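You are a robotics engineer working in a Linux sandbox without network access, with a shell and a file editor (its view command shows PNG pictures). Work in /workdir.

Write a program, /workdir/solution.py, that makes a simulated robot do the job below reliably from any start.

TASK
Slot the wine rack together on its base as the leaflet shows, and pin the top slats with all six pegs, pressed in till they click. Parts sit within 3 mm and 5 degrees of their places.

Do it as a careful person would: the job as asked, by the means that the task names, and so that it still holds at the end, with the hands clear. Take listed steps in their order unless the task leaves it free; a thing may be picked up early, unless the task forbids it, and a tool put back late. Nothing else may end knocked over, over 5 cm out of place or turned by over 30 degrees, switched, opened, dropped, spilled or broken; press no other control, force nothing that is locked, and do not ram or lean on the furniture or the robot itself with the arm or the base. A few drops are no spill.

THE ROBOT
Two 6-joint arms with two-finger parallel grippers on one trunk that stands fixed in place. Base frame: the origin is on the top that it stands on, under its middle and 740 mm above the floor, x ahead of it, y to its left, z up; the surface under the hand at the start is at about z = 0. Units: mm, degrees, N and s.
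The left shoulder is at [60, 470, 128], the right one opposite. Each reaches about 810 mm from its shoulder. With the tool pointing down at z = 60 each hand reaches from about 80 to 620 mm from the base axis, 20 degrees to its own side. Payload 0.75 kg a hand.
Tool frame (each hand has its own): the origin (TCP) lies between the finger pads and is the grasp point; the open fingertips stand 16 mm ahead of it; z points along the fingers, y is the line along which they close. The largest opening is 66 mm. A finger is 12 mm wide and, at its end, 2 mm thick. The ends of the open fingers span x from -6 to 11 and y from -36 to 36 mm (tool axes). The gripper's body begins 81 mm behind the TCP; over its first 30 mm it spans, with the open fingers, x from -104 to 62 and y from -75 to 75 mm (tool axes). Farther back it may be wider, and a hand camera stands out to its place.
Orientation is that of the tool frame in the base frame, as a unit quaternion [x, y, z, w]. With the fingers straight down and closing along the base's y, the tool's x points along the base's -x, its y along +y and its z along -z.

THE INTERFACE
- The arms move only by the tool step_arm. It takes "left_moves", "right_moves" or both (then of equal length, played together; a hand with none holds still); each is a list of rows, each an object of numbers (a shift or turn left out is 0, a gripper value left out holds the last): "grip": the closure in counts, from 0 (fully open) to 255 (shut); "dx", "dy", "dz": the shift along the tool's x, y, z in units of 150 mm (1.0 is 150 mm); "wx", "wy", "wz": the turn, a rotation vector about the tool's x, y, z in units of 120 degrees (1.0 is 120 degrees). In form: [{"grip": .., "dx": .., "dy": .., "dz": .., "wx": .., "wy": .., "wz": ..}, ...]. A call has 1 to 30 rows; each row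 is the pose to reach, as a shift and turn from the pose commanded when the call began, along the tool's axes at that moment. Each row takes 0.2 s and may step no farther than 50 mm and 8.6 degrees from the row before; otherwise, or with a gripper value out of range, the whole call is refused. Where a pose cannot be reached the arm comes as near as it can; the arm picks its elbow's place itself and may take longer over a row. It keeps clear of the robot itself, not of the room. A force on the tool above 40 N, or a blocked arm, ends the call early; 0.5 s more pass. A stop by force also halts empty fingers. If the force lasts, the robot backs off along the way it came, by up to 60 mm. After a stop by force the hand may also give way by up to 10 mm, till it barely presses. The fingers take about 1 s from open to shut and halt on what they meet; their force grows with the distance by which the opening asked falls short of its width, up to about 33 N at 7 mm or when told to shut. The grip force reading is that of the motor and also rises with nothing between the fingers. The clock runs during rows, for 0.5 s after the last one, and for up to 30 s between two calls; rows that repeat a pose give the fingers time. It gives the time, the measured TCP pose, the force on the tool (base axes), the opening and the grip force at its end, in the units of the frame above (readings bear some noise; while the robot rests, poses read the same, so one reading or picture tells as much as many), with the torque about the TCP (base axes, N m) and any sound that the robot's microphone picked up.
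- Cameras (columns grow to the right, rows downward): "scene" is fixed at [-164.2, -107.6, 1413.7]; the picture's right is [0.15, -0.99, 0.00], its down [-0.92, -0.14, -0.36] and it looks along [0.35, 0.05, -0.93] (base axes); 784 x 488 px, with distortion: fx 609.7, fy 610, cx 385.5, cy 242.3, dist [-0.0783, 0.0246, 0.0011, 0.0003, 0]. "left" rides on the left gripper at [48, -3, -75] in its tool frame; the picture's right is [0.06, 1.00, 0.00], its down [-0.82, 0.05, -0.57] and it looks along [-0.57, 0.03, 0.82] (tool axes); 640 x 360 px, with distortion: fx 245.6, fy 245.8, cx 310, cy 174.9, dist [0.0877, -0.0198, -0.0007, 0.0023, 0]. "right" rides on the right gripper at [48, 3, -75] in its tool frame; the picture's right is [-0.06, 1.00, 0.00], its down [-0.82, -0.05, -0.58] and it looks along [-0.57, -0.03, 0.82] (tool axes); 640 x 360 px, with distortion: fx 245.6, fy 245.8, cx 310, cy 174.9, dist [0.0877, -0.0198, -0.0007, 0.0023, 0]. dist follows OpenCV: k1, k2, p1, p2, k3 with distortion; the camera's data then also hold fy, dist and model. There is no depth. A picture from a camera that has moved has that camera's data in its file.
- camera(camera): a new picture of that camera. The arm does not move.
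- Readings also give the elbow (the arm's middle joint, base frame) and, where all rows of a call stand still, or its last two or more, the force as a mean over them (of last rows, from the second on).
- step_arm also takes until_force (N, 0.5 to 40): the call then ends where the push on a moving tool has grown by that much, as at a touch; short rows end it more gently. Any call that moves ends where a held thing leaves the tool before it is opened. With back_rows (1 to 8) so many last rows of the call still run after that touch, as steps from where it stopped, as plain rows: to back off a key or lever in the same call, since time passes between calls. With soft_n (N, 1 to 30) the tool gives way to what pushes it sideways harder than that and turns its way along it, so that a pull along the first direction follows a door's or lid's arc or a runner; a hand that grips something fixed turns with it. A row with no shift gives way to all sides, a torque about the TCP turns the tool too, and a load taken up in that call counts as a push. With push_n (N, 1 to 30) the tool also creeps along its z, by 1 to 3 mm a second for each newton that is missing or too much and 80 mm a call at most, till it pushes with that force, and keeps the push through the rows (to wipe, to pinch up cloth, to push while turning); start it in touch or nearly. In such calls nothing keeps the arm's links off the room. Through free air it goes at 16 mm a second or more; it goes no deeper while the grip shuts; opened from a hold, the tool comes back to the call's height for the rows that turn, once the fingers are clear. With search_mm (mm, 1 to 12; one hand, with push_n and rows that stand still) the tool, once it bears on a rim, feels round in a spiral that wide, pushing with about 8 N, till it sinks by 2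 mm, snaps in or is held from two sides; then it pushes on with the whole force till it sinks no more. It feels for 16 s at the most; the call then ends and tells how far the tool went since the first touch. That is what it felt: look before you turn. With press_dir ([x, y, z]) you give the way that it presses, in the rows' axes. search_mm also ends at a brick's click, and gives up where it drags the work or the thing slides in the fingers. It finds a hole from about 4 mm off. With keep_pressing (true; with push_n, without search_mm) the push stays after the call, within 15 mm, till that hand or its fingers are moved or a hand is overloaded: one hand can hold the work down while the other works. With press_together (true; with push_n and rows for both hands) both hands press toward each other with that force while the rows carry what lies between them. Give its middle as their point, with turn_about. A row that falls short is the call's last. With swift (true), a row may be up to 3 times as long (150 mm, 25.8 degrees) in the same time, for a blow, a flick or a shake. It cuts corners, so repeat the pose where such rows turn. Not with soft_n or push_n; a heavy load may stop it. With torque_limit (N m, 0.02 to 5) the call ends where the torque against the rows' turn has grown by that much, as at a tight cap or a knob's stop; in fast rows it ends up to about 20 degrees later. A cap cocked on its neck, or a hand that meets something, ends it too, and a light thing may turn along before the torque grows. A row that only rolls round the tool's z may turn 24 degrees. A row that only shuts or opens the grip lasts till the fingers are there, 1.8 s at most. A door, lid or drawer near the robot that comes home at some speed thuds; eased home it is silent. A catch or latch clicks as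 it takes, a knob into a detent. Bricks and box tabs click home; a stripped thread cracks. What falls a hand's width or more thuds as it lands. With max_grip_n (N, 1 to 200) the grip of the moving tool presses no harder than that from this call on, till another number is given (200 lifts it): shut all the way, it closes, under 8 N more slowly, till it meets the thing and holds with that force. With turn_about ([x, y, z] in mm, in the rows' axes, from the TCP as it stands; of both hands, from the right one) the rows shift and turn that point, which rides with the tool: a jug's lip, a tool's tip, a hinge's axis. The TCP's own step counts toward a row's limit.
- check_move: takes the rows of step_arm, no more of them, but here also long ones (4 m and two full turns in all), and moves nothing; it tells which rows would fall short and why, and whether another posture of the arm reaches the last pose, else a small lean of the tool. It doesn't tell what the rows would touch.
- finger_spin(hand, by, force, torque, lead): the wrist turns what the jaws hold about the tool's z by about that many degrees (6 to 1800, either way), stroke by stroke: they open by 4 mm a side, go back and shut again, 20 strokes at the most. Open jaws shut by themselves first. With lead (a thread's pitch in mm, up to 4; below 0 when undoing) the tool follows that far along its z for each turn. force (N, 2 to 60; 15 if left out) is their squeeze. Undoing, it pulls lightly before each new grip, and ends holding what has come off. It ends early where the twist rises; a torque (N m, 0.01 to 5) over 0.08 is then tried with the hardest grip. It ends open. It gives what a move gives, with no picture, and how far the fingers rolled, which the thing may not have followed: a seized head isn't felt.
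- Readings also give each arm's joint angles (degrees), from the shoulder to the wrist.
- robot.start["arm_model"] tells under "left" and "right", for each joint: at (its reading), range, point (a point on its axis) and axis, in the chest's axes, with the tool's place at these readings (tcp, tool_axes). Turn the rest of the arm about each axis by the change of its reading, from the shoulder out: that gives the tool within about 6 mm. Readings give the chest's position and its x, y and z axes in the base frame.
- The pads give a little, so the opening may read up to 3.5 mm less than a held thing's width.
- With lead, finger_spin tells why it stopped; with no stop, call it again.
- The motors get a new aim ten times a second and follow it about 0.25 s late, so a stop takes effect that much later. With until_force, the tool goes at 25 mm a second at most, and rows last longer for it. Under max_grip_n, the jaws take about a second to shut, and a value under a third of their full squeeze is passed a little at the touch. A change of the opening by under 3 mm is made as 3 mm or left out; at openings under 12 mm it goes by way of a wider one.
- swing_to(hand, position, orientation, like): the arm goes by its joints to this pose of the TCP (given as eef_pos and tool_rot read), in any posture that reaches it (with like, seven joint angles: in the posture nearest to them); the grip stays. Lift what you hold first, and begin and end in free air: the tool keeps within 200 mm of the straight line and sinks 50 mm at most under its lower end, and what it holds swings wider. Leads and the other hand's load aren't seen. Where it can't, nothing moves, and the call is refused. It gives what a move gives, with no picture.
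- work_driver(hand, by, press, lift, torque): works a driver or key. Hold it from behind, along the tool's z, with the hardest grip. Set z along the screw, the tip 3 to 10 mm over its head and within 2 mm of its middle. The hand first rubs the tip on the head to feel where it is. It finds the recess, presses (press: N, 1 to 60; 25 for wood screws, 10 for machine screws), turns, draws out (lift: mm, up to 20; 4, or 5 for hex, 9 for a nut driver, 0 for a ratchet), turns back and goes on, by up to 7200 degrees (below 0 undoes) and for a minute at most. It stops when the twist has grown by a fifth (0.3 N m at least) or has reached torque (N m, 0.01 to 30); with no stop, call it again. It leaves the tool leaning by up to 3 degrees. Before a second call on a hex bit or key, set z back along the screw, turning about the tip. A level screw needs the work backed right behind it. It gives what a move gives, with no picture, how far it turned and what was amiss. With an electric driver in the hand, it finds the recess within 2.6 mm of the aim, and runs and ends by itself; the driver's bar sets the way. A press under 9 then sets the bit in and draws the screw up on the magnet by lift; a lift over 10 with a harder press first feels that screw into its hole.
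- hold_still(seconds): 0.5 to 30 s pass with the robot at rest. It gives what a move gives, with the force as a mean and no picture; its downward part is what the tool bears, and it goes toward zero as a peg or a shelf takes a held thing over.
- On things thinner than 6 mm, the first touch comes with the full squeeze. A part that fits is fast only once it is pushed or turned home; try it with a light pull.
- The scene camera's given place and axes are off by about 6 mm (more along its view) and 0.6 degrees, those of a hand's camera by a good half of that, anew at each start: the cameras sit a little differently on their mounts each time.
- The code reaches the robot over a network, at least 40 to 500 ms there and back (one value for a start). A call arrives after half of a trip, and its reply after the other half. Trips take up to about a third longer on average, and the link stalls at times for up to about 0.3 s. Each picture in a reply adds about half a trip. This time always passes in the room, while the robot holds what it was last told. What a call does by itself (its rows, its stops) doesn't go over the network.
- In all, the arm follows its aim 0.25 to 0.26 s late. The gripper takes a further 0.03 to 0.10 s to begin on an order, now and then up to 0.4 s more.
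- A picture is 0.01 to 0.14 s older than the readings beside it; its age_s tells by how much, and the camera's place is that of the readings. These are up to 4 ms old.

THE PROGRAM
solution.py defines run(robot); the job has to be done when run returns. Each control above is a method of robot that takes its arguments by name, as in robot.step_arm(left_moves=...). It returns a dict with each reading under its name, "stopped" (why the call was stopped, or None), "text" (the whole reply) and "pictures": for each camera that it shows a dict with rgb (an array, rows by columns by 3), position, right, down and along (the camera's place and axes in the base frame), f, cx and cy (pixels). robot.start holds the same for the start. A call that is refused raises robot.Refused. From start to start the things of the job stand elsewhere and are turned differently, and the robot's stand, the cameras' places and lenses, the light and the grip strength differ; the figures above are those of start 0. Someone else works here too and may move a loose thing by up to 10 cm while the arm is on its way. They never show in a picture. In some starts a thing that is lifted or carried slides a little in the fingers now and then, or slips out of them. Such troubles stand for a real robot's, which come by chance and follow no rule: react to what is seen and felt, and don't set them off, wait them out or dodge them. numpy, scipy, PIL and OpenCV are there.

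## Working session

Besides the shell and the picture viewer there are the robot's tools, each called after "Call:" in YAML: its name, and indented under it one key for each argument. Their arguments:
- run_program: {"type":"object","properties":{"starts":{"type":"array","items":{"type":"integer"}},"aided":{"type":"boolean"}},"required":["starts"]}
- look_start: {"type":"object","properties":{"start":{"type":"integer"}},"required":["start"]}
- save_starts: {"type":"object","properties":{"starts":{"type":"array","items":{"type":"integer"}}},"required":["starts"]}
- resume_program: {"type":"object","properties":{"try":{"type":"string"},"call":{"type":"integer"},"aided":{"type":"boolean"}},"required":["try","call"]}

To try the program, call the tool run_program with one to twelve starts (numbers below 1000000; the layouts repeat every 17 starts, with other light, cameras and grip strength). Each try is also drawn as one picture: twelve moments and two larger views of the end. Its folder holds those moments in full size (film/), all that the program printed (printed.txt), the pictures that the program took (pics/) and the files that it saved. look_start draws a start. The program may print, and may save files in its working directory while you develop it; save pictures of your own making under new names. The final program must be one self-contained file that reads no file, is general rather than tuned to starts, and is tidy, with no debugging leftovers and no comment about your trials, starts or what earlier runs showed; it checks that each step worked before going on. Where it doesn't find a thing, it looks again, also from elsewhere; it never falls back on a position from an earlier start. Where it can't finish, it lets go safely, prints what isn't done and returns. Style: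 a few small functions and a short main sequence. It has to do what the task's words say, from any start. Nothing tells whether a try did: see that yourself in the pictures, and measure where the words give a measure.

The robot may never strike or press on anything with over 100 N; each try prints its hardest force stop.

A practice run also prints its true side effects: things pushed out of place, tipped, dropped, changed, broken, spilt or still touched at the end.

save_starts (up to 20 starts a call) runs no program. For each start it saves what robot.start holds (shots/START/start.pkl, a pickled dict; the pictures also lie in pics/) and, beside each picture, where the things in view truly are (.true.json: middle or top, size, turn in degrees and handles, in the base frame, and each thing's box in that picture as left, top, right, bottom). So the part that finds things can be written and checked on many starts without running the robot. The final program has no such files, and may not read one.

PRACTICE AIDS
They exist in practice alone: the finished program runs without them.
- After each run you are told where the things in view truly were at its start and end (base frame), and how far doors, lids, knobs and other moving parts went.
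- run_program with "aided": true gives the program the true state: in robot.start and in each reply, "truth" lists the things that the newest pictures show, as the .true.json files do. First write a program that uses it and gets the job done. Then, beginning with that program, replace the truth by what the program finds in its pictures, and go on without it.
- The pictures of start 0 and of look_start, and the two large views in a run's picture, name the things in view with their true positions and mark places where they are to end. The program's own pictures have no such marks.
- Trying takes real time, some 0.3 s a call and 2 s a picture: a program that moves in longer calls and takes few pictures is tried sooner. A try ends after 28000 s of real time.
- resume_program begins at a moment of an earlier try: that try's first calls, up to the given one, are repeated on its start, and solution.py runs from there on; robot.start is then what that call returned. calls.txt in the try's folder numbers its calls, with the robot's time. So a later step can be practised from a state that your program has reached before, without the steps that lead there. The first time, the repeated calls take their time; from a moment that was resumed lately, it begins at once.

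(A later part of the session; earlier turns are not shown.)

```bash
cd /workdir; wc -l src/*.py; ls runs | tail -20
```

```text
   86 src/a_math.py
  137 src/b_shapes.py
  161 src/c_arm.py
  278 src/d_vision.py
  319 src/e_find.py
  211 src/f_plan.py
  165 src/g_rack.py
  173 src/h_robot.py
  317 src/i_job.py
 1847 total
018_start43
018_start44
018_start45
018_start46
019_start1
019_start2
020_start37
021_start37
022_start47
022_start48
022_start49
022_start50
022_start52
022_start53
022_start55
022_start56
022_start57
022_start58
022_start59
022_start60
```

```bash
cd /workdir; cat src/i_job.py
```

```text
# ---------------------------------------------------------------- the steps of the job

# Places to look from, for the left arm: x, y, z, heading, lean and spin. The right arm mirrors them.
SURVEY = [(300, 260, 310, -40, 5, 0), (300, 210, 310, -50, 5, 0), (360, 290, 300, -90, 20, 0),
          (440, 230, 290, -10, 25, 0), (340, 340, 310, 0, 3, 0), (190, 250, 310, 0, -3, 0), (230, 220, 290, -140, 10, 0),
          (310, 420, 310, -90, 0, 0), (330, 450, 300, 70, 5, 0), (400, 300, 280, -25, 15, 172)]


def survey_posture(arm, place):
    return unchain(inverse(arm.shoulder) @ pointing(*np.multiply(place, [1, arm.side, 1, arm.side, 1, arm.side])))


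def survey(rig):
    """Looks over the table from many sides, learns the arms' true geometry and finds the parts."""
    scene = rig.scene
    sights = rig.pictures(scene.overview, *rig.arms)
    for arm in rig.arms:
        rig.swing(arm, survey_posture(arm, SURVEY[0]))
    for k, place in enumerate(SURVEY[1:]):
        rig.glide({arm: survey_posture(arm, place) for arm in rig.arms})
        sights += rig.pictures(*rig.arms, *[scene.overview] * (k in (4, 7)))
    rig.glide({arm: arm.parked() for arm in rig.arms})
    scene.learn_colours(sights)
    scene.find_base(sights)
    if scene.base.T is None:
        raise Trouble('the base was not found')
    scene.find(sights)
    scene.recalibrate_overview(sights)


def find_missing(rig):
    """Looks for the missing parts from ever more sides, first about where they were lost."""
    scene, sights = rig.scene, []
    unknown = [(box_hull((0, -700, 0), (800, 700, 80)), np.eye(4))]
    places = [part.lost_at[:2] for part in scene.missing() if part.lost_at is not None][:2] * 2
    for place in [None] + places + [(350, 250), (350, -250), (520, -50), (170, 0), (250, 480), (300, -480)]:
        for arm in rig.arms:
            rig.park(arm)
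        if place is not None:
            for arm in rig.arms:
                rig.watch(arm, np.r_[scene.random.normal(place, 25), 20], 280, keep_out=unknown)
        sights = sights[-9:] + rig.pictures(scene.overview, *rig.arms)
        scene.find(sights)
        if not scene.missing():
            return
    scene.phantoms = []


def gripping(arm):
    """Tells whether the fingers are as far apart as their load makes them."""
    return arm.width > 3 if arm.load.kind is PEG else -5 < arm.width - HOLDS[arm.load.kind].thickness < 2


def check_hold(arm):
    if not gripping(arm):
        raise Trouble('the %s is not in the hand' % arm.load.kind.name)


def look_before_taking(rig, arm, part):
    scene = rig.scene
    before = {other: other.middle() for other in scene.known() if other is part or other.kind is not PEG}
    scene.slide([part], 1.0)
    rig.look(arm, scene.overview)
    if part.T is None and part.kind is PEG:
        scene.phantoms.append((PEG, part.lost_at))
    if any(other.T is None or norm(other.middle() - place) > 8 for other, place in before.items()):
        raise Trouble('something has been moved')


def fetch(rig, plan):
    """Takes the part and lifts it."""
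    arm, part = plan.arm, plan.part
    rig.park(rig.scene.other(arm))
    rig.open_to(arm, plan.opening)
    rig.travel(arm, arm.solve(backed_off(part.T @ plan.tool)))
    look_before_taking(rig, arm, part)
    tool = over_table(part.T @ plan.tool)
    rig.settle(arm, backed_off(tool), 2.0)
    rig.straight(arm, shift(0, 0, 0.5) @ tool, free=False)
    rig.settle(arm, tool, 1.2, free=False)
    rig.open_to(arm, 0)
    arm.load, arm.grip, part.slot = part, inverse(arm.pose()) @ part.T, None
    arm.grip[1, 3] -= apply(arm.grip, plan.tool[:3, 3])[1]
    check_hold(arm)
    rig.straight(arm, lifted(arm.pose()))
    check_hold(arm)


def look_at_load(rig, arm, *owners, doubt=1.0):
    """Measures how the part sits in the fingers."""
    check_hold(arm)
    turning = 4.0 if arm.load.kind is PEG else 1.0
    spread = np.r_[1.5, 0.6, 1.5, turning * np.array([0.5, 1.5, 0.5])]
    rig.scene.belief.loosen([arm.load], doubt * spread, arm.pose())
    rig.look(arm, *owners, doubtful=[arm.load] * (doubt > 0.5))


def let_go(rig, arm):
    arm.load = None
    rig.open_to(arm, min(arm.width + 9, OPEN))
    rig.straight(arm, backed_off(arm.pose()))


def put_down(rig, arm, spot):
    """Sets the held part on the table."""
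    part = arm.load
    rig.travel(arm, arm.solve(lifted(over_table(spot @ inverse(arm.grip)))))
    if part.kind is not PEG:
        look_at_load(rig, arm)
    check_hold(arm)
    tool = over_table(shift(0, 0, -0.7 * (part.kind is not PEG)) @ spot @ inverse(arm.grip))
    rig.settle(arm, shift(0, 0, 7) @ tool, 1.5)
    rig.straight(arm, tool, 0.06, free=False)
    rig.scene.set_down(part, spot, 4.0 if part.kind is PEG else 2.0)
    let_go(rig, arm)
    rig.look(arm, doubtful=[part])


def seat(rig, plan):
    """Lowers the held part into its slot while both cameras watch, and lets go once it is in."""
    scene, arm, part = rig.scene, plan.arm, plan.part
    other, in_slot = scene.other(arm), inverse(scene.base.T @ plan.slot) @ plan.goal
    entry, tolerance = (16.0, (3.5, 3.5, PEG_PROUD + 6)) if part.kind is PEG else (12.0, (2, 2, 2))

    def tool(height):
        return shift(0, 0, height) @ fitted_slot(scene, part.kind, plan.slot) @ in_slot @ inverse(arm.grip)

    def is_in(doubt=1.0):
        look_at_load(rig, arm, other, doubt=doubt)
        return np.all(misfit(scene, part, plan.slot) < tolerance)

    def lower():
        if Room(scene.solids()).gaps(hand(np.array([tool(0), tool(entry)]), arm.width)).min() < -1:
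            raise NoWay('the hand has no room at the rack')
        rig.settle(arm, tool(entry + 4), 1.5)
        if is_in(0.3):
            return True
        rig.settle(arm, tool(entry))
        rig.straight(arm, tool(-1.5), 0.06, free=False)
        if is_in():
            return True
        rig.wiggle(arm, tool(max(misfit(scene, part, plan.slot)[2] - PEG_PROUD * (part.kind is PEG) - 6, -1.5)))
        rig.straight(arm, tool(-1.5), 0.06, free=False)
        return is_in()

    rig.travel(arm, arm.solve(tool(30)))
    check_hold(arm)
    rig.watch(other, part.middle() - [0, 0, 20], 150 if part.kind is PEG else 240, part,
              arm.solids(arm.solve(tool(0))) + arm.solids(arm.solve(backed_off(tool(0)))))
    for _ in range(3):
        if is_in() or lower():
            break
        rig.straight(arm, shift(0, 0, 20) @ arm.pose())
    else:
        raise Trouble('the %s does not go in' % part.kind.name)
    part.slot = plan.slot
    let_go(rig, arm)
    scene.belief.loosen([part], np.array([1, 1, 1.5, 1, 1, 0.5]), part.T)
    rig.look(arm, other)
    if part.T is None or np.any(misfit(scene, part, plan.slot) > np.maximum(tolerance, (3, 3, 2))):
        raise Trouble('the %s has not stayed in its place' % part.kind.name)
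    part.home = part.kind is not PEG


def carry_out(rig, plan):
    try:
        fetch(rig, plan)
        if plan.slot is None:
            put_down(rig, plan.arm, plan.goal)
        else:
            seat(rig, plan)
    except Trouble:
        plan.part.failed_holds.append((plan.arm, plan.tool))
        raise


def press(rig, peg):
    """Pushes a peg that stands in its hole down with the shut fingertips till it clicks."""
    scene = rig.scene
    arm, way = plan_press(scene, peg)
    other, clicked = scene.other(arm), False

    def tool(height):
        return shift(*apply(fitted_slot(scene, PEG, peg.slot), PEG_TOP) + [0, 0, height]) @ way

    rig.make_room(arm, arm.solve(np.array([tool(0), tool(40), backed_off(tool(20))])))
    rig.open_to(arm, 0)
    rig.travel(arm, arm.solve(tool(40)))
    rig.watch(other, peg.middle(), 170, peg, arm.solids(arm.solve(tool(0))))
    rig.look(other)
    if peg.T is None:
        raise Trouble('the peg is gone')
    proud = misfit(scene, peg, peg.slot)[2]
    rig.settle(arm, tool(proud + 5), 1.0)
    for force, height in ((12, 10), (22, 6), (25, 4), (28, 4)):
        clicked = 'snap' in rig.bear_down(arm, tool(min(height, proud)), force)['text']
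        if clicked:
            rig.bear_down(arm, tool(0), 22)
            break
    rig.straight(arm, tool(40))
    peg.T = fitted_slot(scene, PEG, peg.slot) @ shift(0, 0, 0 if clicked else proud / 2)
    scene.belief.forget(peg, np.diag([0.1, 0.1, 1 if clicked else 25, 0.1, 0.1, 0]))
    peg.home = clicked
    rig.look(other, doubtful=[peg] * (not clicked))
    peg.home = clicked or peg.T is not None and misfit(scene, peg, peg.slot)[2] < 1
    if not peg.home:
        raise Trouble('the peg has not clicked')


def withdraw(rig, arm):
    """Takes the hand out from among the parts, and up from whatever may stand unseen on the table."""
    with contextlib.suppress(NoWay):
        if Room(TABLE + rig.scene.solids()).gaps(bodies(arm, arm.q[None], arm.width, arm.load))[0] < 8:
            rig.straight(arm, (lifted if arm.load else backed_off)(arm.pose()))
        if arm.pose()[2, 3] < 120:
            rig.travel(arm, arm.solve(shift(0, 0, 130 - arm.pose()[2, 3]) @ arm.pose()))
    rig.swing(arm, arm.command)


def recover(rig):
    """Gets both hands empty and parks them."""
    for arm in sorted(rig.arms, key=lambda arm: arm.load is not None):
        if arm.load and not gripping(arm):
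            arm.load.lose()
            let_go(rig, arm)
        withdraw(rig, arm)
        if arm.load:
            put_down(rig, arm, plan_aside(rig.scene, arm))
        rig.park(arm)


def open_slots(scene):
    """The first kind of part that still has empty slots, and those slots."""
    for kind, slots in STAGES:
        free = [slot for slot in slots if not any(part.home and part.slot is slot for part in scene.parts)]
        if free:
            return kind, free
    return None, []


def clear_the_way(rig, seen):
    """Moves one of the parts that the growing rack would hide; tells whether there was one."""
    for part in rig.scene.loose():
        if part not in seen:
            seen.add(part)
            plan = part.slot is None and plan_clearing(rig.scene, part)
            if plan:
                carry_out(rig, plan)
                return True
    return False


def fill(rig, kind, slots):
    """Does one thing towards filling one of the slots."""
    parts = [part for part in rig.scene.loose() if part.kind is kind]
    standing = [part for part in parts if kind is PEG and part.slot is not None]
    if standing:
        return press(rig, standing[0])
    plan = parts and plan_carry(rig.scene, parts, slots)
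    if not plan:
        find_missing(rig)
        raise Trouble('no %s can be got at' % kind.name)
    carry_out(rig, plan)


def build(rig):
    """Goes through the leaflet's steps; after any trouble it tidies up and looks again."""
    scene, sought, cleared, troubles, shaken = rig.scene, set(), {}, 0, False
    for _ in range(150):
        kind, slots = open_slots(scene)
        if not slots or troubles > 8:
            return
        try:
            if shaken:
                recover(rig)
            if not sought.issuperset(scene.missing()):
                find_missing(rig)
            shaken, sought = False, set(scene.missing())
            if kind is PEG or not clear_the_way(rig, cleared.setdefault(slots[0][2, 3], set())):
                fill(rig, kind, slots)
            if len(open_slots(scene)[1]) != len(slots):
                troubles = 0
        except Trouble as trouble:
            print('Trying again, as', trouble)
            troubles, shaken = troubles + 1, True


def inspect(rig):
    """Looks the rack over from two sides, and notes which parts are truly in their places."""
    scene = rig.scene
    for arm in rig.arms:
        rig.watch(arm, apply(scene.base.T, np.array([0, 0, 200.0])), 280)
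    for part in scene.rack()[1:]:
        scene.belief.loosen([part], np.array([1, 1, 1.5, 0.3, 0.3, 0.3]), part.T)
    rig.look(*rig.arms)
    for part in scene.rack()[1:]:
        part.home &= misfit(scene, part, part.slot).max() < 3


def leave(rig):
    """Sets down whatever is still held and takes the hands away."""
    for _ in range(3):
        with contextlib.suppress(Trouble):
            return recover(rig)


def run(robot):
    rig = Rig(robot)
    try:
        survey(rig)
        build(rig)
        inspect(rig)
    except Trouble as trouble:
        print('Giving up, as', trouble)
    leave(rig)
    undone = [part.kind.name for part in rig.scene.parts if part.kind in HOLDS and not part.home]
    print('Not in place: ' + ', '.join(undone) if undone else 'The rack is built and pinned.')
```

```bash
cd /workdir; cat src/a_math.py src/b_shapes.py src/c_arm.py
```

```text
"""Builds the wine rack: rails, notched boards, rails, drilled boards, slats, pegs.

All lengths are in mm and all angles in degrees. Poses are 4 x 4 matrices in the base frame.
"""
import contextlib
import copy

import cv2
import numpy as np
from scipy.sparse.csgraph import dijkstra
from scipy.spatial import ConvexHull
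from scipy.spatial.transform import Rotation

cv2.setNumThreads(1)


class Trouble(Exception):
    """A step did not work out."""


class NoWay(Trouble):
    """An arm cannot get to where it is wanted."""


# ---------------------------------------------------------------- poses

def shift(x=0.0, y=0.0, z=0.0):
    T = np.zeros(np.broadcast(x, y, z).shape + (4, 4)) + np.eye(4)
    T[..., 0, 3], T[..., 1, 3], T[..., 2, 3] = x, y, z
    return T


def turn(axis, degrees):
    a = np.radians(degrees)
    i, j = {'x': (1, 2), 'y': (2, 0), 'z': (0, 1)}[axis]
    T = np.zeros(np.shape(a) + (4, 4)) + np.eye(4)
    T[..., i, i] = T[..., j, j] = np.cos(a)
    T[..., j, i], T[..., i, j] = np.sin(a), -np.sin(a)
    return T


def inverse(T):
    out = np.zeros_like(T) + np.eye(4)
    out[..., :3, :3] = np.swapaxes(T[..., :3, :3], -1, -2)
    out[..., :3, 3:] = -out[..., :3, :3] @ T[..., :3, 3:]
    return out


def apply(T, points):
    return points @ T[:3, :3].T + T[:3, 3]


def twist(v):
    """The pose for a shift and a rotation vector."""
    T = shift(v[..., 0], v[..., 1], v[..., 2])
    T[..., :3, :3] = Rotation.from_rotvec(v[..., 3:], degrees=True).as_matrix()
    return T


def untwist(T):
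    return np.concatenate([T[..., :3, 3], Rotation.from_matrix(T[..., :3, :3]).as_rotvec(degrees=True)], -1)


def carry_over(T):
    """Maps a small twist in the parent's axes to the same motion in the axes of T."""
    R = T[:3, :3].T
    return np.block([[R, np.radians(R @ np.cross(np.eye(3), T[:3, 3]).T)], [np.zeros((3, 3)), R]])


def norm(v):
    return np.sqrt((v * v).sum(-1))


def unit(v):
    return v / (norm(v)[..., None] + 1e-12)


def pointing(x, y, z, heading=0.0, lean=0.0, spin=0.0):
    """A tool pose with the fingers down, leaning towards a heading."""
    return shift(x, y, z) @ turn('z', heading) @ turn('y', 180 - np.asarray(lean)) @ turn('z', spin)


def combinations(*ranges):
    return [a.ravel() for a in np.meshgrid(*ranges, indexing='ij')]


# ---------------------------------------------------------------- shapes
# An edge sample is a row of: point, tangent, the normals of its two faces, length.

class Hull:
    """A convex solid."""

    def __init__(self, corners):
        corners = np.array(corners, float)
        self.planes = np.unique(ConvexHull(corners).equations.round(4), axis=0)
        self.corners, self.low, self.high, self.T = corners, corners.min(0), corners.max(0), np.eye(4)

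    def distance(self, points):
        return (points @ self.planes[:, :3].T + self.planes[:, 3]).max(-1)


class Prism:
    """An anticlockwise outline in x and z, swept along y."""

    def __init__(self, outline, thickness, T=np.eye(4)):
        flat = np.array(outline, float)
        self.corners, self.half, self.T = np.insert(flat, 1, 0, axis=1), thickness / 2, T
        self.low, self.high = self.corners.min(0) - [0, self.half, 0], self.corners.max(0) + [0, self.half, 0]
        mask = np.zeros(np.ceil(np.ptp(flat, axis=0)[::-1] * 2).astype(int) + 9, np.uint8)
        cv2.fillPoly(mask, [np.round(((flat - flat.min(0)) * 2 + 4) * 16).astype(np.int32)], 1, shift=4)
        outside, inside = (cv2.distanceTransform(m, cv2.DIST_L2, 5) for m in (1 - mask, mask))
        self.field = (outside - inside + mask) / 2

    def distance(self, points):
        nearest = np.clip(points, self.low, self.high)
        cell = ((nearest - self.low) * 2 + 4.5).astype(int)
        flat = self.field[cell[..., 2], cell[..., 0]] + norm((points - nearest)[..., ::2])
        return np.maximum(flat, np.abs(points[..., 1]) - self.half)

    def edges(self, step):
        sides = np.roll(self.corners, -1, 0) - self.corners
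        across = np.array([0, 1.0, 0])
        normals, rows = np.cross(across, unit(sides)), []
        for k, (corner, side) in enumerate(zip(self.corners, sides)):
            for face in (across, -across):
                rows += line_samples(corner + self.half * face, side, normals[k], face, step)
            rows += line_samples(corner - self.half * across, 2 * self.half * across, normals[k], normals[k - 1], step)
        rows = np.array(rows)
        rows[:, :12] = (rows[:, :12].reshape(-1, 3) @ self.T[:3, :3].T).reshape(-1, 12)
        rows[:, :3] += self.T[:3, 3]
        return rows


def line_samples(start, run, normal, other_normal, step):
    count = max(1, round(norm(run) / step))
    return [np.r_[start + run * (k + 0.5) / count, unit(run), normal, other_normal, norm(run) / count]
            for k in range(count)]


def lathe_edges(profile, x=0.0, y=0.0, sides=20):
    """Edges of a profile of (radius, z) turned about a vertical axis."""
    points = np.insert(np.array(profile, float), 1, 0, axis=1)
    runs = np.diff(points, axis=0)
    normals, rows = np.cross([0, 1.0, 0], unit(runs)), []
    for k in range(sides):
        R, before, after = (turn('z', 360 * (k + d) / sides)[:3, :3] for d in (0, -0.5, 0.5))
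        for i in range(1, len(runs)):
            rows.append(np.r_[R @ points[i], R[:, 1], R @ normals[i - 1], R @ normals[i],
                              2 * np.pi * points[i, 0] / sides])
            if runs[i, 2] > 0:
                rows += line_samples(R @ points[i], R @ runs[i], before @ normals[i], after @ normals[i], 2.5)
    return np.array(rows) + np.r_[x, y, np.zeros(11)]


def hole_edges(x, y, z, radius):
    return lathe_edges([(radius + 1, z), (radius, z), (radius, z - 1)], x, y, 14)


def round_hull(profile):
    return Hull([(r * np.cos(a), r * np.sin(a), z) for r, z in profile for a in np.arange(12) * np.pi / 6])


def box_hull(low, high):
    return Hull(np.stack(combinations(*zip(low, high)), 1))


def notch(x, width=16.0, depth=8.0):
    """A chamfered cut, as (x, depth) from right to left."""
    half = [(width / 2 + 2, 0), (width / 2, 2), (width / 2, depth)]
    return [(x + a, d) for a, d in half] + [(x - a, d) for a, d in half[::-1]]


def scallop(x, radius=38.4, depth=18.1):
    angles = np.linspace(1, -1, 9) * np.arccos(1 - depth / radius)
    return list(zip(x + radius * np.sin(angles), depth - radius + radius * np.cos(angles)))


def plank(length, height, thickness, top=(), bottom=(), T=np.eye(4)):
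    half = length / 2
    outline = [(-half, 0)] + [(-x, d) for x, d in bottom] + [(half, 0), (half, height)]
    return Prism(outline + [(x, height - d) for x, d in top] + [(-half, height)], thickness, T)


LIGHT, DARK, BARE = range(3)
HALF_SPAN, RAIL_GAP, SLAT_PITCH = 105.0, 58.0, 56.0


class Kind:
    """What the parts of one sort share: shape, colour, and how they rest on the table."""

    def __init__(self, name, colour, wood, extra_edges=(), rest=np.eye(4), backing=()):
        self.name, self.colour, self.wood, self.solids, self.rest = name, colour, wood, [*wood, *backing], rest
        self.edges = np.vstack([s.edges(5.0) for s in wood if isinstance(s, Prism)] + list(extra_edges))
        self.points = np.vstack([self.edges[::2, :3]] + [solid.corners for solid in backing])
        self.low, self.high = self.edges[:, :3].min(0), self.edges[:, :3].max(0)
        self.middle = (self.low + self.high) / 2
        self.inner_points = np.vstack([self.points, (self.points + self.middle) / 2])


def distance_to(solids, points):
    return np.min([solid.distance(apply(inverse(solid.T), points)) for solid in solids], 0)


BOARD_CUTS = notch(RAIL_GAP) + notch(-RAIL_GAP)
RAIL_CUTS = notch(HALF_SPAN) + scallop(44) + scallop(-44) + notch(-HALF_SPAN)
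GROOVES = [p for k in (1, 0, -1) for p in notch(k * SLAT_PITCH, 40.6, 3)]
PEG_SHAFT, PEG_HEAD = [(2.5, 0), (4, 3), (4, 26)], [(8, 26), (8, 36.5), (6.5, 38)]

BASE = Kind('base', LIGHT, [plank(195, 15.5, 160)] + [
    plank(170, 36, 15, BOARD_CUTS, T=shift(x) @ turn('z', 90)) for x in (-HALF_SPAN, HALF_SPAN)])
RAIL = Kind('rail', DARK, [plank(250, 56, 15, RAIL_CUTS, RAIL_CUTS)])
NOTCHED = Kind('notched board', LIGHT, [plank(170, 76, 15, BOARD_CUTS, BOARD_CUTS)])
DRILLED = Kind('drilled board', LIGHT, [plank(170, 76, 15, GROOVES, BOARD_CUTS)],
               [hole_edges(k * SLAT_PITCH, 0, 73, 4.0) for k in (-1, 0, 1)])
SLAT = Kind('slat', DARK, [plank(250, 12, 40)], [hole_edges(x, 0, 12, 4.3) for x in (-HALF_SPAN, HALF_SPAN)])
PEG = Kind('peg', LIGHT, [round_hull(PEG_SHAFT), round_hull(PEG_HEAD)],
           [lathe_edges([(0, 0)] + PEG_SHAFT + PEG_HEAD + [(0, 38)])], rest=shift(-18.7, 0, 3.2) @ turn('y', 80))
HOLDER = Kind('peg holder', LIGHT, [plank(124, 22, 68)])
# The leaflet is known by its dark drawing of the rack from above.
LEAFLET = Kind('leaflet', DARK, [plank(101, 64, 6, T=turn('x', -30) @ shift(0, 2.5, 16))],
               backing=[Hull([(x, y, z) for x in (-312, 109) for y, z in ((0, 0), (153, 266), (195, 0))])])


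# ---------------------------------------------------------------- arms

UPPER_ARM, ELBOW_OFFSET, FOREARM, HAND = 300.0, 60.0, 300.0, 199.7
JOINT_AXES = (2, 1, 1, 2, 1, 2)
LOWEST = np.array([-150, -75, 15, -170, 12, -170.0])
HIGHEST = np.array([150, 69, 170, 170, 123, 170.0])
OPEN = 66.0
# A joint comes to rest SAG beyond its command, and friction holds it back by STICK. Both have a fixed part
# and a part for each 100 mm of the lever by which the hand's weight acts on the joint.
SAG = np.array([[0, -0.15, 0.33, 0, 0, 0], [0, 0.32, 0, 0.42, 0.25, 0]])
STICK = np.array([[0.16, 0.25, 0.37, 0.13, 0.22, 0.15], [0, 0.17, 0, 0, 0, 0]])
STIFFNESS = np.array([5.0, 4.6, 4.3, 1.9, 2.6, 0.25])  # N m for a degree
NEGLIGIBLE = np.array([0.045, 0.045, 0.06, 0.15, 0.1, 0.25])

TIP_X, TIP_WIDTH = 3.2, 12.4
FINGER_CORNERS = [(TIP_X * (z > 0) + side * x, y, z) for side in (-1, 1) for x, y, z in (
    (TIP_WIDTH / 2, 0, 16), (TIP_WIDTH / 2, 2, 16), (16.5, 26, -34), (24, 28, -48), (31, 0, -57), (24, 28, -60),
    (20, 35, -81), (18, 0, -81))]
FINGERS = [Hull(np.array(FINGER_CORNERS) * [1, side, 1]) for side in (1, -1)]
LINK_BOXES = [
    (0, (-55, -60, -70), (55, 60, 30)),
    (1, (-20, -25, 0), (20, 25, 300)),
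    (2, (-80, -55, -25), (25, 55, 60)),
    (2, (-20, -28, 60), (20, 28, 170)),
    (3, (-28, -35, -130), (28, 35, 22)),
    (4, (-28, -34, -12), (45, 34, 70)),
    (5, (-35, -25, -132), (25, 25, -105)),
    (5, (-22, -76, -108), (22, 76, -78)),
    (5, (22, -10, -88), (61, 10, -66)),
    (5, (-105, -24, -140), (-35, 24, -88))]
LINKS = [(frame, box_hull(low, high)) for frame, low, high in LINK_BOXES]


def chain(q):
    """The six link frames, seen from the shoulder; the last is the tool."""
    F = [turn('z', q[..., 0])]
    F.append(F[-1] @ turn('y', q[..., 1]))
    F.append(F[-1] @ shift(ELBOW_OFFSET, 0, UPPER_ARM) @ turn('y', q[..., 2]))
    F.append(F[-1] @ shift(0, 0, FOREARM) @ turn('z', q[..., 3]))
    F.append(F[-1] @ turn('y', q[..., 4]))
    F.append(F[-1] @ turn('z', q[..., 5]) @ shift(0, 0, HAND))
    return F


def unchain(T):
    """Joint angles for tool poses seen from the shoulder; NaN where they are too far."""
    wrist = T[..., :3, 3] - HAND * T[..., :3, 2]
    upper, kink = np.hypot(UPPER_ARM, ELBOW_OFFSET), np.arctan2(ELBOW_OFFSET, UPPER_ARM)
    cosine = (norm(wrist) ** 2 - upper ** 2 - FOREARM ** 2) / (2 * upper * FOREARM)
    bend = np.arccos(np.where(np.abs(cosine) <= 1, cosine, np.nan))
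    raised = (np.arctan2(norm(wrist[..., :2]), wrist[..., 2]) - kink
              - np.arctan2(FOREARM * np.sin(bend), upper + FOREARM * np.cos(bend)))
    waist, shoulder, elbow = np.degrees([np.arctan2(wrist[..., 1], wrist[..., 0]), raised, bend + kink])
    M = inverse(turn('z', waist) @ turn('y', shoulder + elbow)) @ T
    hand = np.degrees([np.arctan2(M[..., 1, 2], M[..., 0, 2]), np.arccos(np.clip(M[..., 2, 2], -1, 1)),
                       np.arctan2(M[..., 2, 1], -M[..., 2, 0])])
    return np.stack([waist, shoulder, elbow, *hand], -1)


def joint_torques(q, along, force):
    """What a force on the hand, this far from the wrist, does to each joint (N m)."""
    F = chain(q)
    point = (F[5] @ shift(0, 0, along - HAND))[..., :3, 3]
    return np.stack([np.cross(f[..., :3, axis], point - f[..., :3, 3]) @ force / 1000
                     for f, axis in zip(F, JOINT_AXES)], -1)


def lag(q, ways):
    """How far the joints are commanded beyond q to get there, each moving one way or the other or not at all."""
    levers = joint_torques(q, 100, [0, 0, -10])
    return ways * (STICK[0] + STICK[1] * levers) - SAG[0] - SAG[1] * levers


def picture_pose(picture):
    T = shift(*picture['position'])
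    T[:3, :3] = Rotation.from_matrix(np.array([picture[k] for k in ('right', 'down', 'along')]).T).as_matrix()
    return T


class Arm:
    """One arm with its camera, and what has been learnt about its true geometry."""
    DOUBT = np.r_[[3.0] * 6, 5, 5, 5, 0.4, 0.4, 0.01, 3, 3, 5, 0.5, 0.5, 0.5]

    def __init__(self, name, side, start):
        self.name, self.side = name, side
        self.shoulder = self.root = shift(60, 470 * side, 128)
        self.offset = np.zeros(6)
        self.read(start)
        self.given_mount = self.mount = inverse(self.as_read(self.q)) @ picture_pose(start['pictures'][name])
        self.command, self.bias, self.ways = self.q, np.zeros(6), np.zeros(6)
        self.load = self.grip = None

    def read(self, reply):
        T = shift(*reply[self.name + '_eef_pos'])
        T[:3, :3] = Rotation.from_quat(reply[self.name + '_tool_rot']).as_matrix()
        self.q = unchain(inverse(self.shoulder) @ T)
        self.width, self.angles = reply[self.name + '_width'], reply[self.name + '_joint angles']

    def as_read(self, q):
        return self.shoulder @ chain(q)[5]

    def frames(self, q):
        return [self.root @ F for F in chain(q + self.offset)]

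    def pose(self):
        return self.frames(self.q)[5]

    def solve(self, T):
        """The joint readings that truly put the tool at T; NaN where it cannot get."""
        q = unchain(inverse(self.root) @ T) - self.offset
        return np.where(np.all((q > LOWEST) & (q < HIGHEST), -1)[..., None], q, np.nan)

    def commands_for(self, postures):
        """The joint commands that make the arm pass through these postures in spite of sag and friction."""
        drift, ways = 0, []
        for step in np.diff(np.vstack([self.q, postures]), axis=0):
            drift = np.clip(drift + step / NEGLIGIBLE, -1, 1)
            ways.append(np.round(0.55 * drift))
        self.ways = ways[-1]
        return postures + lag(postures, np.array(ways)) - self.bias

    def parked(self):
        return unchain(inverse(self.shoulder) @ pointing(270, 440 * self.side, 310, -60 * self.side, 5))

    def solids(self, q):
        F = self.frames(q)
        fingers = [(hull, F[5] @ shift(0, side * self.width / 2)) for hull, side in zip(FINGERS, (1, -1))]
        return fingers + [(hull, F[k]) for k, hull in LINKS]

    def posture_at(self, picture):
        return unchain(inverse(self.shoulder) @ picture_pose(picture) @ inverse(self.given_mount))

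    def camera(self, q):
        """The camera's pose, and how it changes with the unknowns."""
        F = self.frames(q)
        T = F[5] @ self.mount
        joints = [carry_over(inverse(f) @ T)[:, 3 + axis] for f, axis in zip(F, JOINT_AXES)]
        return T, np.c_[np.array(joints).T, carry_over(inverse(self.root) @ T), np.eye(6)]

    def nudge(self, step):
        self.offset = self.offset + step[:6]
        self.root, self.mount = self.root @ twist(step[6:12]), self.mount @ twist(step[12:])


class SceneCamera:
    DOUBT = np.array([6, 6, 12, 0.6, 0.6, 0.6])
    name = 'scene'

    def __init__(self, start):
        self.T = picture_pose(start['pictures']['scene'])

    def posture_at(self, picture):
        return None

    def camera(self, q):
        return self.T, np.eye(6)

    def nudge(self, step):
        self.T = self.T @ twist(step)
```

```bash
cd /workdir; cat src/d_vision.py
```

```text
# ---------------------------------------------------------------- seeing

def lookup(image, pixels):
    flat = pixels.reshape(-1, pixels.shape[-2], 2).astype(np.float32)
    found = cv2.remap(image, flat, None, cv2.INTER_LINEAR, borderMode=cv2.BORDER_REPLICATE)
    return found.reshape(pixels.shape[:-1] + image.shape[2:])


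def ramp(value, low, high):
    return np.clip((value - low) / (high - low), 0, 1)


def hidden(eye, points, solids, margin=0.0):
    """Tells which points lie behind any of the posed solids."""
    out, along = np.zeros(len(points), bool), 0.02 + 0.96 * np.linspace(0, 1, 12) ** 1.5
    for solid, T in solids:
        into = inverse(T @ solid.T)
        p = apply(into, points)
        ray = apply(into, eye) - p + 1e-9
        a, b = (solid.low - margin - p) / ray, (solid.high + margin - p) / ray
        near, far = np.minimum(a, b), np.maximum(a, b)
        enter = np.maximum(np.maximum(near[:, 0], near[:, 1]), np.maximum(near[:, 2], 0))
        leave = np.minimum(np.minimum(far[:, 0], far[:, 1]), np.minimum(far[:, 2], 1))
        i = np.flatnonzero((leave > enter) & ~out)
        if len(i):
            t = enter[i, None] + (leave - enter)[i, None] * along
            out[i] = solid.distance(p[i, None] + t[..., None] * ray[i, None]).min(1) < margin - 0.1
    return out


class Part:
    DOUBT = np.zeros(6)

    def __init__(self, kind):
        self.kind, self.T, self.slot, self.home = kind, None, None, False
        self.lost_at, self.plainness, self.failed_holds = None, 1.0, []

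    def lose(self):
        self.lost_at, self.T, self.slot, self.home = self.middle(), None, None, False

    def solids(self):
        return [(solid, self.T) for solid in self.kind.solids]

    def middle(self):
        return apply(self.T, self.kind.middle)

    def nudge(self, step):
        self.T = self.T @ twist(step)


class Sight:
    """A picture with its camera model."""
    DOUBT = np.array([0.3, 0.3, 0.3, 0.06, 0.06, 0.06])

    def __init__(self, owner, picture, arms):
        self.owner, self.q = owner, owner.posture_at(picture)
        self.postures = [(arm, arm.q) for arm in arms]
        self.focal = np.array([picture['f'], picture['fy']], np.float32)
        self.centre = np.array([picture['cx'], picture['cy']], np.float32)
        self.distortion = [float(k) for k in picture['dist'][:4]]
        self.image = cv2.GaussianBlur(picture['rgb'].astype(np.float32), (0, 0), 0.6)
        self.size, self.wobble = np.array(self.image.shape[1::-1]), np.eye(4)
        self.refresh()

    def nudge(self, step):
        self.wobble = self.wobble @ twist(step)
        self.refresh()

    def refresh(self):
        T, self.leverage = self.owner.camera(self.q)
        self.T = T @ self.wobble

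    def pixels(self, local):
        depth = np.maximum(local[..., 2], 1)
        x, y = local[..., 0] / depth, local[..., 1] / depth
        k1, k2, p1, p2 = self.distortion
        r = np.minimum(x * x + y * y, 2.6)
        a, xy = 1 + r * (k1 + k2 * r), 2 * x * y
        return np.stack([x * a + p1 * xy + p2 * (r + 2 * x * x),
                         y * a + p2 * xy + p1 * (r + 2 * y * y)], -1) * self.focal + self.centre

    def project(self, points):
        return self.pixels(apply(inverse(self.T).astype(points.dtype), points))

    def shows(self, pixels, border=3):
        u, v = pixels[..., 0], pixels[..., 1]
        return (u > border) & (v > border) & (u < self.size[0] - 1 - border) & (v < self.size[1] - 1 - border)

    def table_colours(self):
        x, y = combinations(np.arange(150, 550, 10.0), np.arange(-550, 551, 10.0))
        pixels = self.project(np.c_[x, y, 0 * x])
        colours = lookup(self.image, pixels)[self.shows(pixels)]
        return colours[(colours[:, 1] > 70) & (colours[:, 1] < 220)]

    def classify(self, table):
        """Maps how much each pixel looks like light wood, dark wood and bare table."""
        smooth = cv2.GaussianBlur(self.image, (0, 0), 0.7)
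        red, green, blue = cv2.split(cv2.log((smooth + 10) / (table + 10).astype(np.float32)))
        redness, yellowness = red - green, green - blue
        glare, gloom = ramp(smooth[..., 0], 225, 245), 1 - ramp(green, -0.7, -0.3)
        light = ramp(yellowness - 0.5 * np.maximum(redness, 0) + 0.05 * glare - 0.06 * gloom, 0.07, 0.15)
        dark = (1 - light) * ramp(redness, 0.05, 0.11) * ramp(redness - yellowness, 0.02, 0.08)
        self.classes = cv2.merge([light, dark, (1 - light - dark) * ramp(green, -0.9, -0.65)])

    def trace(self, parts, others=()):
        """For each part, the edge samples that this camera can see."""
        self.refresh()
        facing = [self.facing_edges(part) for part in parts]
        points = np.vstack([apply(p.T, E[:, :3] + 0.4 * unit(E[:, 6:9] + E[:, 9:12])) for p, E in zip(parts, facing)])
        eye = self.T[:3, 3]
        clear = ~hidden(eye, points, self.robot_solids(), 1.5)
        clear[clear] = ~hidden(eye, points[clear], [s for part in [*parts, *others] for s in part.solids()])
        groups = np.split(clear, np.cumsum([len(E) for E in facing])[:-1])
        return [Trace(self, part, E[keep]) for part, E, keep in zip(parts, facing, groups) if keep.sum() > 3]

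    def robot_solids(self):
        solids = [solid for arm, q in self.postures for solid in arm.solids(q)]
        return [(hull, T) for hull, T in solids if hull.distance(apply(inverse(T), self.T[:3, 3])) > 4]

    def silhouette(self, points):
        """A mask of the pixels that a convex thing covers."""
        local, mask = apply(inverse(self.T), points), np.zeros(self.image.shape[:2], np.uint8)
        if (local[:, 2] > 10).any():
            outline = cv2.convexHull(np.round(self.pixels(local[local[:, 2] > 10])).astype(np.int32))
            cv2.polylines(cv2.fillConvexPoly(mask, outline, 1), [outline], True, 1, 4)
        return mask > 0

    def facing_edges(self, part):
        E, A = part.kind.edges, inverse(self.T) @ part.T
        view = unit(inverse(A)[:3, 3] - E[:, :3])
        one, other = (view * E[:, 6:9]).sum(1), (view * E[:, 9:12]).sum(1)
        outline = (one > 0) != (other > 0)
        crease = ((E[:, 6:9] * E[:, 9:12]).sum(1) < 0.8) & (np.minimum(one, other) > 0.1)
        local = apply(A, E[:, :3])
        return np.c_[E, outline][(outline | crease) & (local[:, 2] > 20) & self.shows(self.pixels(local))]


class Trace:
    """The visible edges of one part in one picture."""

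    def __init__(self, sight, part, edges):
        self.sight, self.part, self.edges = sight, part, edges
        self.outline, self.matched = edges[:, 13], 0.0
        self.place()

    def place(self):
        E, pixels = self.edges, self.sight.pixels
        self.A = inverse(self.sight.T) @ self.part.T
        self.local, R = apply(self.A, E[:, :3]), self.A[:3, :3].T
        self.at = pixels(self.local)
        along = pixels(self.local + 0.5 * E[:, 3:6] @ R) - self.at
        outward = pixels(self.local + 0.2 * (E[:, 6:9] + E[:, 9:12]) @ R) - self.at
        normal = unit(along)[:, ::-1] * [1, -1]
        self.normal = normal * np.where((outward * normal).sum(1) < 0, -1, 1)[:, None]
        self.weight = np.minimum(norm(along) * E[:, 12] / 2, 1.5)

    def evidence(self, moves, reach):
        """How well the edges would lie on the picture after each of these moves in the camera's axes."""
        pick = slice(None, None, 1 + len(self.edges) * len(moves) // 40000)
        moves = moves.astype(np.float32)
        at = self.sight.pixels(self.local[pick].astype(np.float32) @ np.swapaxes(moves[:, :3, :3], 1, 2)
                               + moves[:, None, :3, 3])
        step = (reach * self.normal[pick]).astype(np.float32)
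        anything, colour = np.ones(3, 'f'), np.eye(3, dtype='f')[self.part.kind.colour]
        change = np.abs(lookup(self.sight.image, at - step) - lookup(self.sight.image, at + step)) @ anything
        inner, outer = (lookup(self.sight.classes, at + k * step) for k in (-1, 1))
        edge = outer @ anything * change / (change + 60) + outer @ (anything - colour) * self.outline[pick]
        score = inner @ colour * edge - 0.3 * inner @ (anything - colour)
        return (score * self.sight.shows(at, 0)) @ self.weight[pick] * pick.step

    def match(self, spread):
        """Distances to the nearest fitting edges in the picture, and how clear those are."""
        reach = int(np.ceil(2.5 * spread)) + 3
        steps = np.arange(-reach, reach + 1)
        normal = self.normal[:, None]
        line, beside = self.at[:, None] + steps[:, None] * normal, 1.2 * normal[..., ::-1] * [-1, 1]
        colours = sum(lookup(self.sight.image, line + k * beside) for k in (-1, 0, 1)) / 3
        slope = norm(colours[:, 2:] - colours[:, :-2])
        contrast = (slope / ((colours[:, 2:] + colours[:, :-2]).sum(2) / 4 + 40))[:, 1:-1] ** 2
        inside = lookup(self.sight.classes, line[:, 2:-2] - 2 * normal)[..., self.part.kind.colour]
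        peak = (slope[:, 1:-1] >= slope[:, :-2]) & (slope[:, 1:-1] > slope[:, 2:])
        clarity = contrast / (contrast + 0.01) * (0.15 + 0.85 * inside) * peak
        best = (clarity * np.exp(-0.5 * (steps[2:-2] / (spread + 0.5)) ** 2)).argmax(1)
        row = np.arange(len(best))
        a, m, c = slope[row, best], slope[row, best + 1], slope[row, best + 2]
        fine = np.clip(0.5 * (a - c) / np.minimum(a - 2 * m + c, -1e-6), -0.5, 0.5)
        return steps[2:-2][best] + fine, clarity[row, best]

    def equations(self, spread):
        """Normal equations for a small twist of the part in its own axes."""
        self.place()
        error, clarity = self.match(spread)
        weight = self.weight * clarity / (1 + (error / (0.6 * spread)) ** 2)
        self.matched = self.weight @ ((np.abs(error) < 1) * ramp(clarity, 0.05, 0.3))
        moved = self.sight.pixels(self.local + 0.1 * self.A[:3, :3].T[:, None])
        slope = 10 * ((moved - self.at) * self.normal).sum(2).T
        J = np.c_[slope, np.radians(np.cross(self.edges[:, :3], slope))]
        return J.T * weight @ J, J.T @ (weight * error)


def best_step(score, covariance, reaches, samples, seed=0):
    """Searches the likely steps for the one that scores best, at ever finer scales."""
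    random, best = np.random.default_rng(seed), np.zeros(len(covariance))
    centre = best
    for reach in reaches:
        steps = random.multivariate_normal(centre, covariance, samples, method='eigh', check_valid='ignore')
        steps[:2] = best, centre
        elite = steps[np.argsort(-score(steps, reach))[:samples // 16]]
        best, centre = elite[0], elite[:len(elite) // 2].mean(0)
        covariance = 0.8 * (elite - centre).T @ (elite - centre) / len(elite) + 0.1 * covariance
    return best


class Belief:
    """A Kalman filter over the cameras' true geometry and the poses of all parts."""

    def __init__(self, things):
        ends = np.cumsum([len(thing.DOUBT) for thing in things])
        self.slots = {thing: np.arange(end - len(thing.DOUBT), end) for thing, end in zip(things, ends)}
        self.P, self.strayed = np.zeros((ends[-1], ends[-1])), np.zeros(ends[-1])
        for thing in things:
            self.forget(thing, np.diag(thing.DOUBT ** 2))

    def covariance(self, thing):
        return self.P[np.ix_(self.slots[thing], self.slots[thing])]

    def forget(self, thing, covariance):
        i = self.slots[thing]
        self.P[i], self.P[:, i], self.strayed[i] = 0, 0, 0
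        self.P[np.ix_(i, i)] = covariance + 1e-5 * np.eye(len(i))

    def push(self, thing, step):
        thing.nudge(step)
        self.strayed = self.strayed.copy()
        self.strayed[self.slots[thing]] += step

    def loosen(self, parts, doubt, frame):
        """Allows for the parts having moved together by about doubt, in the axes of frame."""
        G = np.zeros((len(self.P), 6))
        for part in parts:
            G[self.slots[part]] = carry_over(inverse(frame) @ part.T) * doubt
        self.P += G @ G.T

    def update(self, traces, spreads, keep=True):
        """Fits everything to the traced edges; with keep, the filter also grows surer."""
        sights = list(dict.fromkeys(trace.sight for trace in traces))
        known = len(self.P)
        slots = {**self.slots, **{s: known + 6 * k + np.arange(6) for k, s in enumerate(sights)}}
        prior = np.diag(np.r_[np.zeros(known), np.tile(Sight.DOUBT ** -2, len(sights))])
        prior[:known, :known] = np.linalg.inv(self.P)
        total = np.r_[self.strayed, np.ravel([untwist(s.wobble) for s in sights])]
        for spread in spreads:
            H, b = prior.copy(), -prior @ total
            for trace in traces:
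                h, g = trace.equations(spread)
                back = -carry_over(trace.A)
                J = np.c_[np.eye(6), back, back @ trace.sight.leverage] / spread
                i = np.r_[slots[trace.part], slots[trace.sight], slots[trace.sight.owner]]
                H[np.ix_(i, i)] += J.T @ h @ J
                b[i] += J.T @ g / spread
            step = np.linalg.solve(H, b)
            total += step
            for thing, i in slots.items():
                if getattr(thing, 'T', True) is not None:
                    thing.nudge(step[i])
        self.strayed = total[:known] * (not keep)
        if keep:
            P = np.linalg.inv(H)[:known, :known]
            self.P = (P + P.T) / 2


def agreement(traces, parts=None):
    """The share of the traced edges, or of these parts', that was found in the pictures, and their amount."""
    traces = [trace for trace in traces if parts is None or trace.part in parts]
    amount = sum(trace.weight.sum() for trace in traces)
    return sum(trace.matched for trace in traces) / (amount + 1e-9), amount
```

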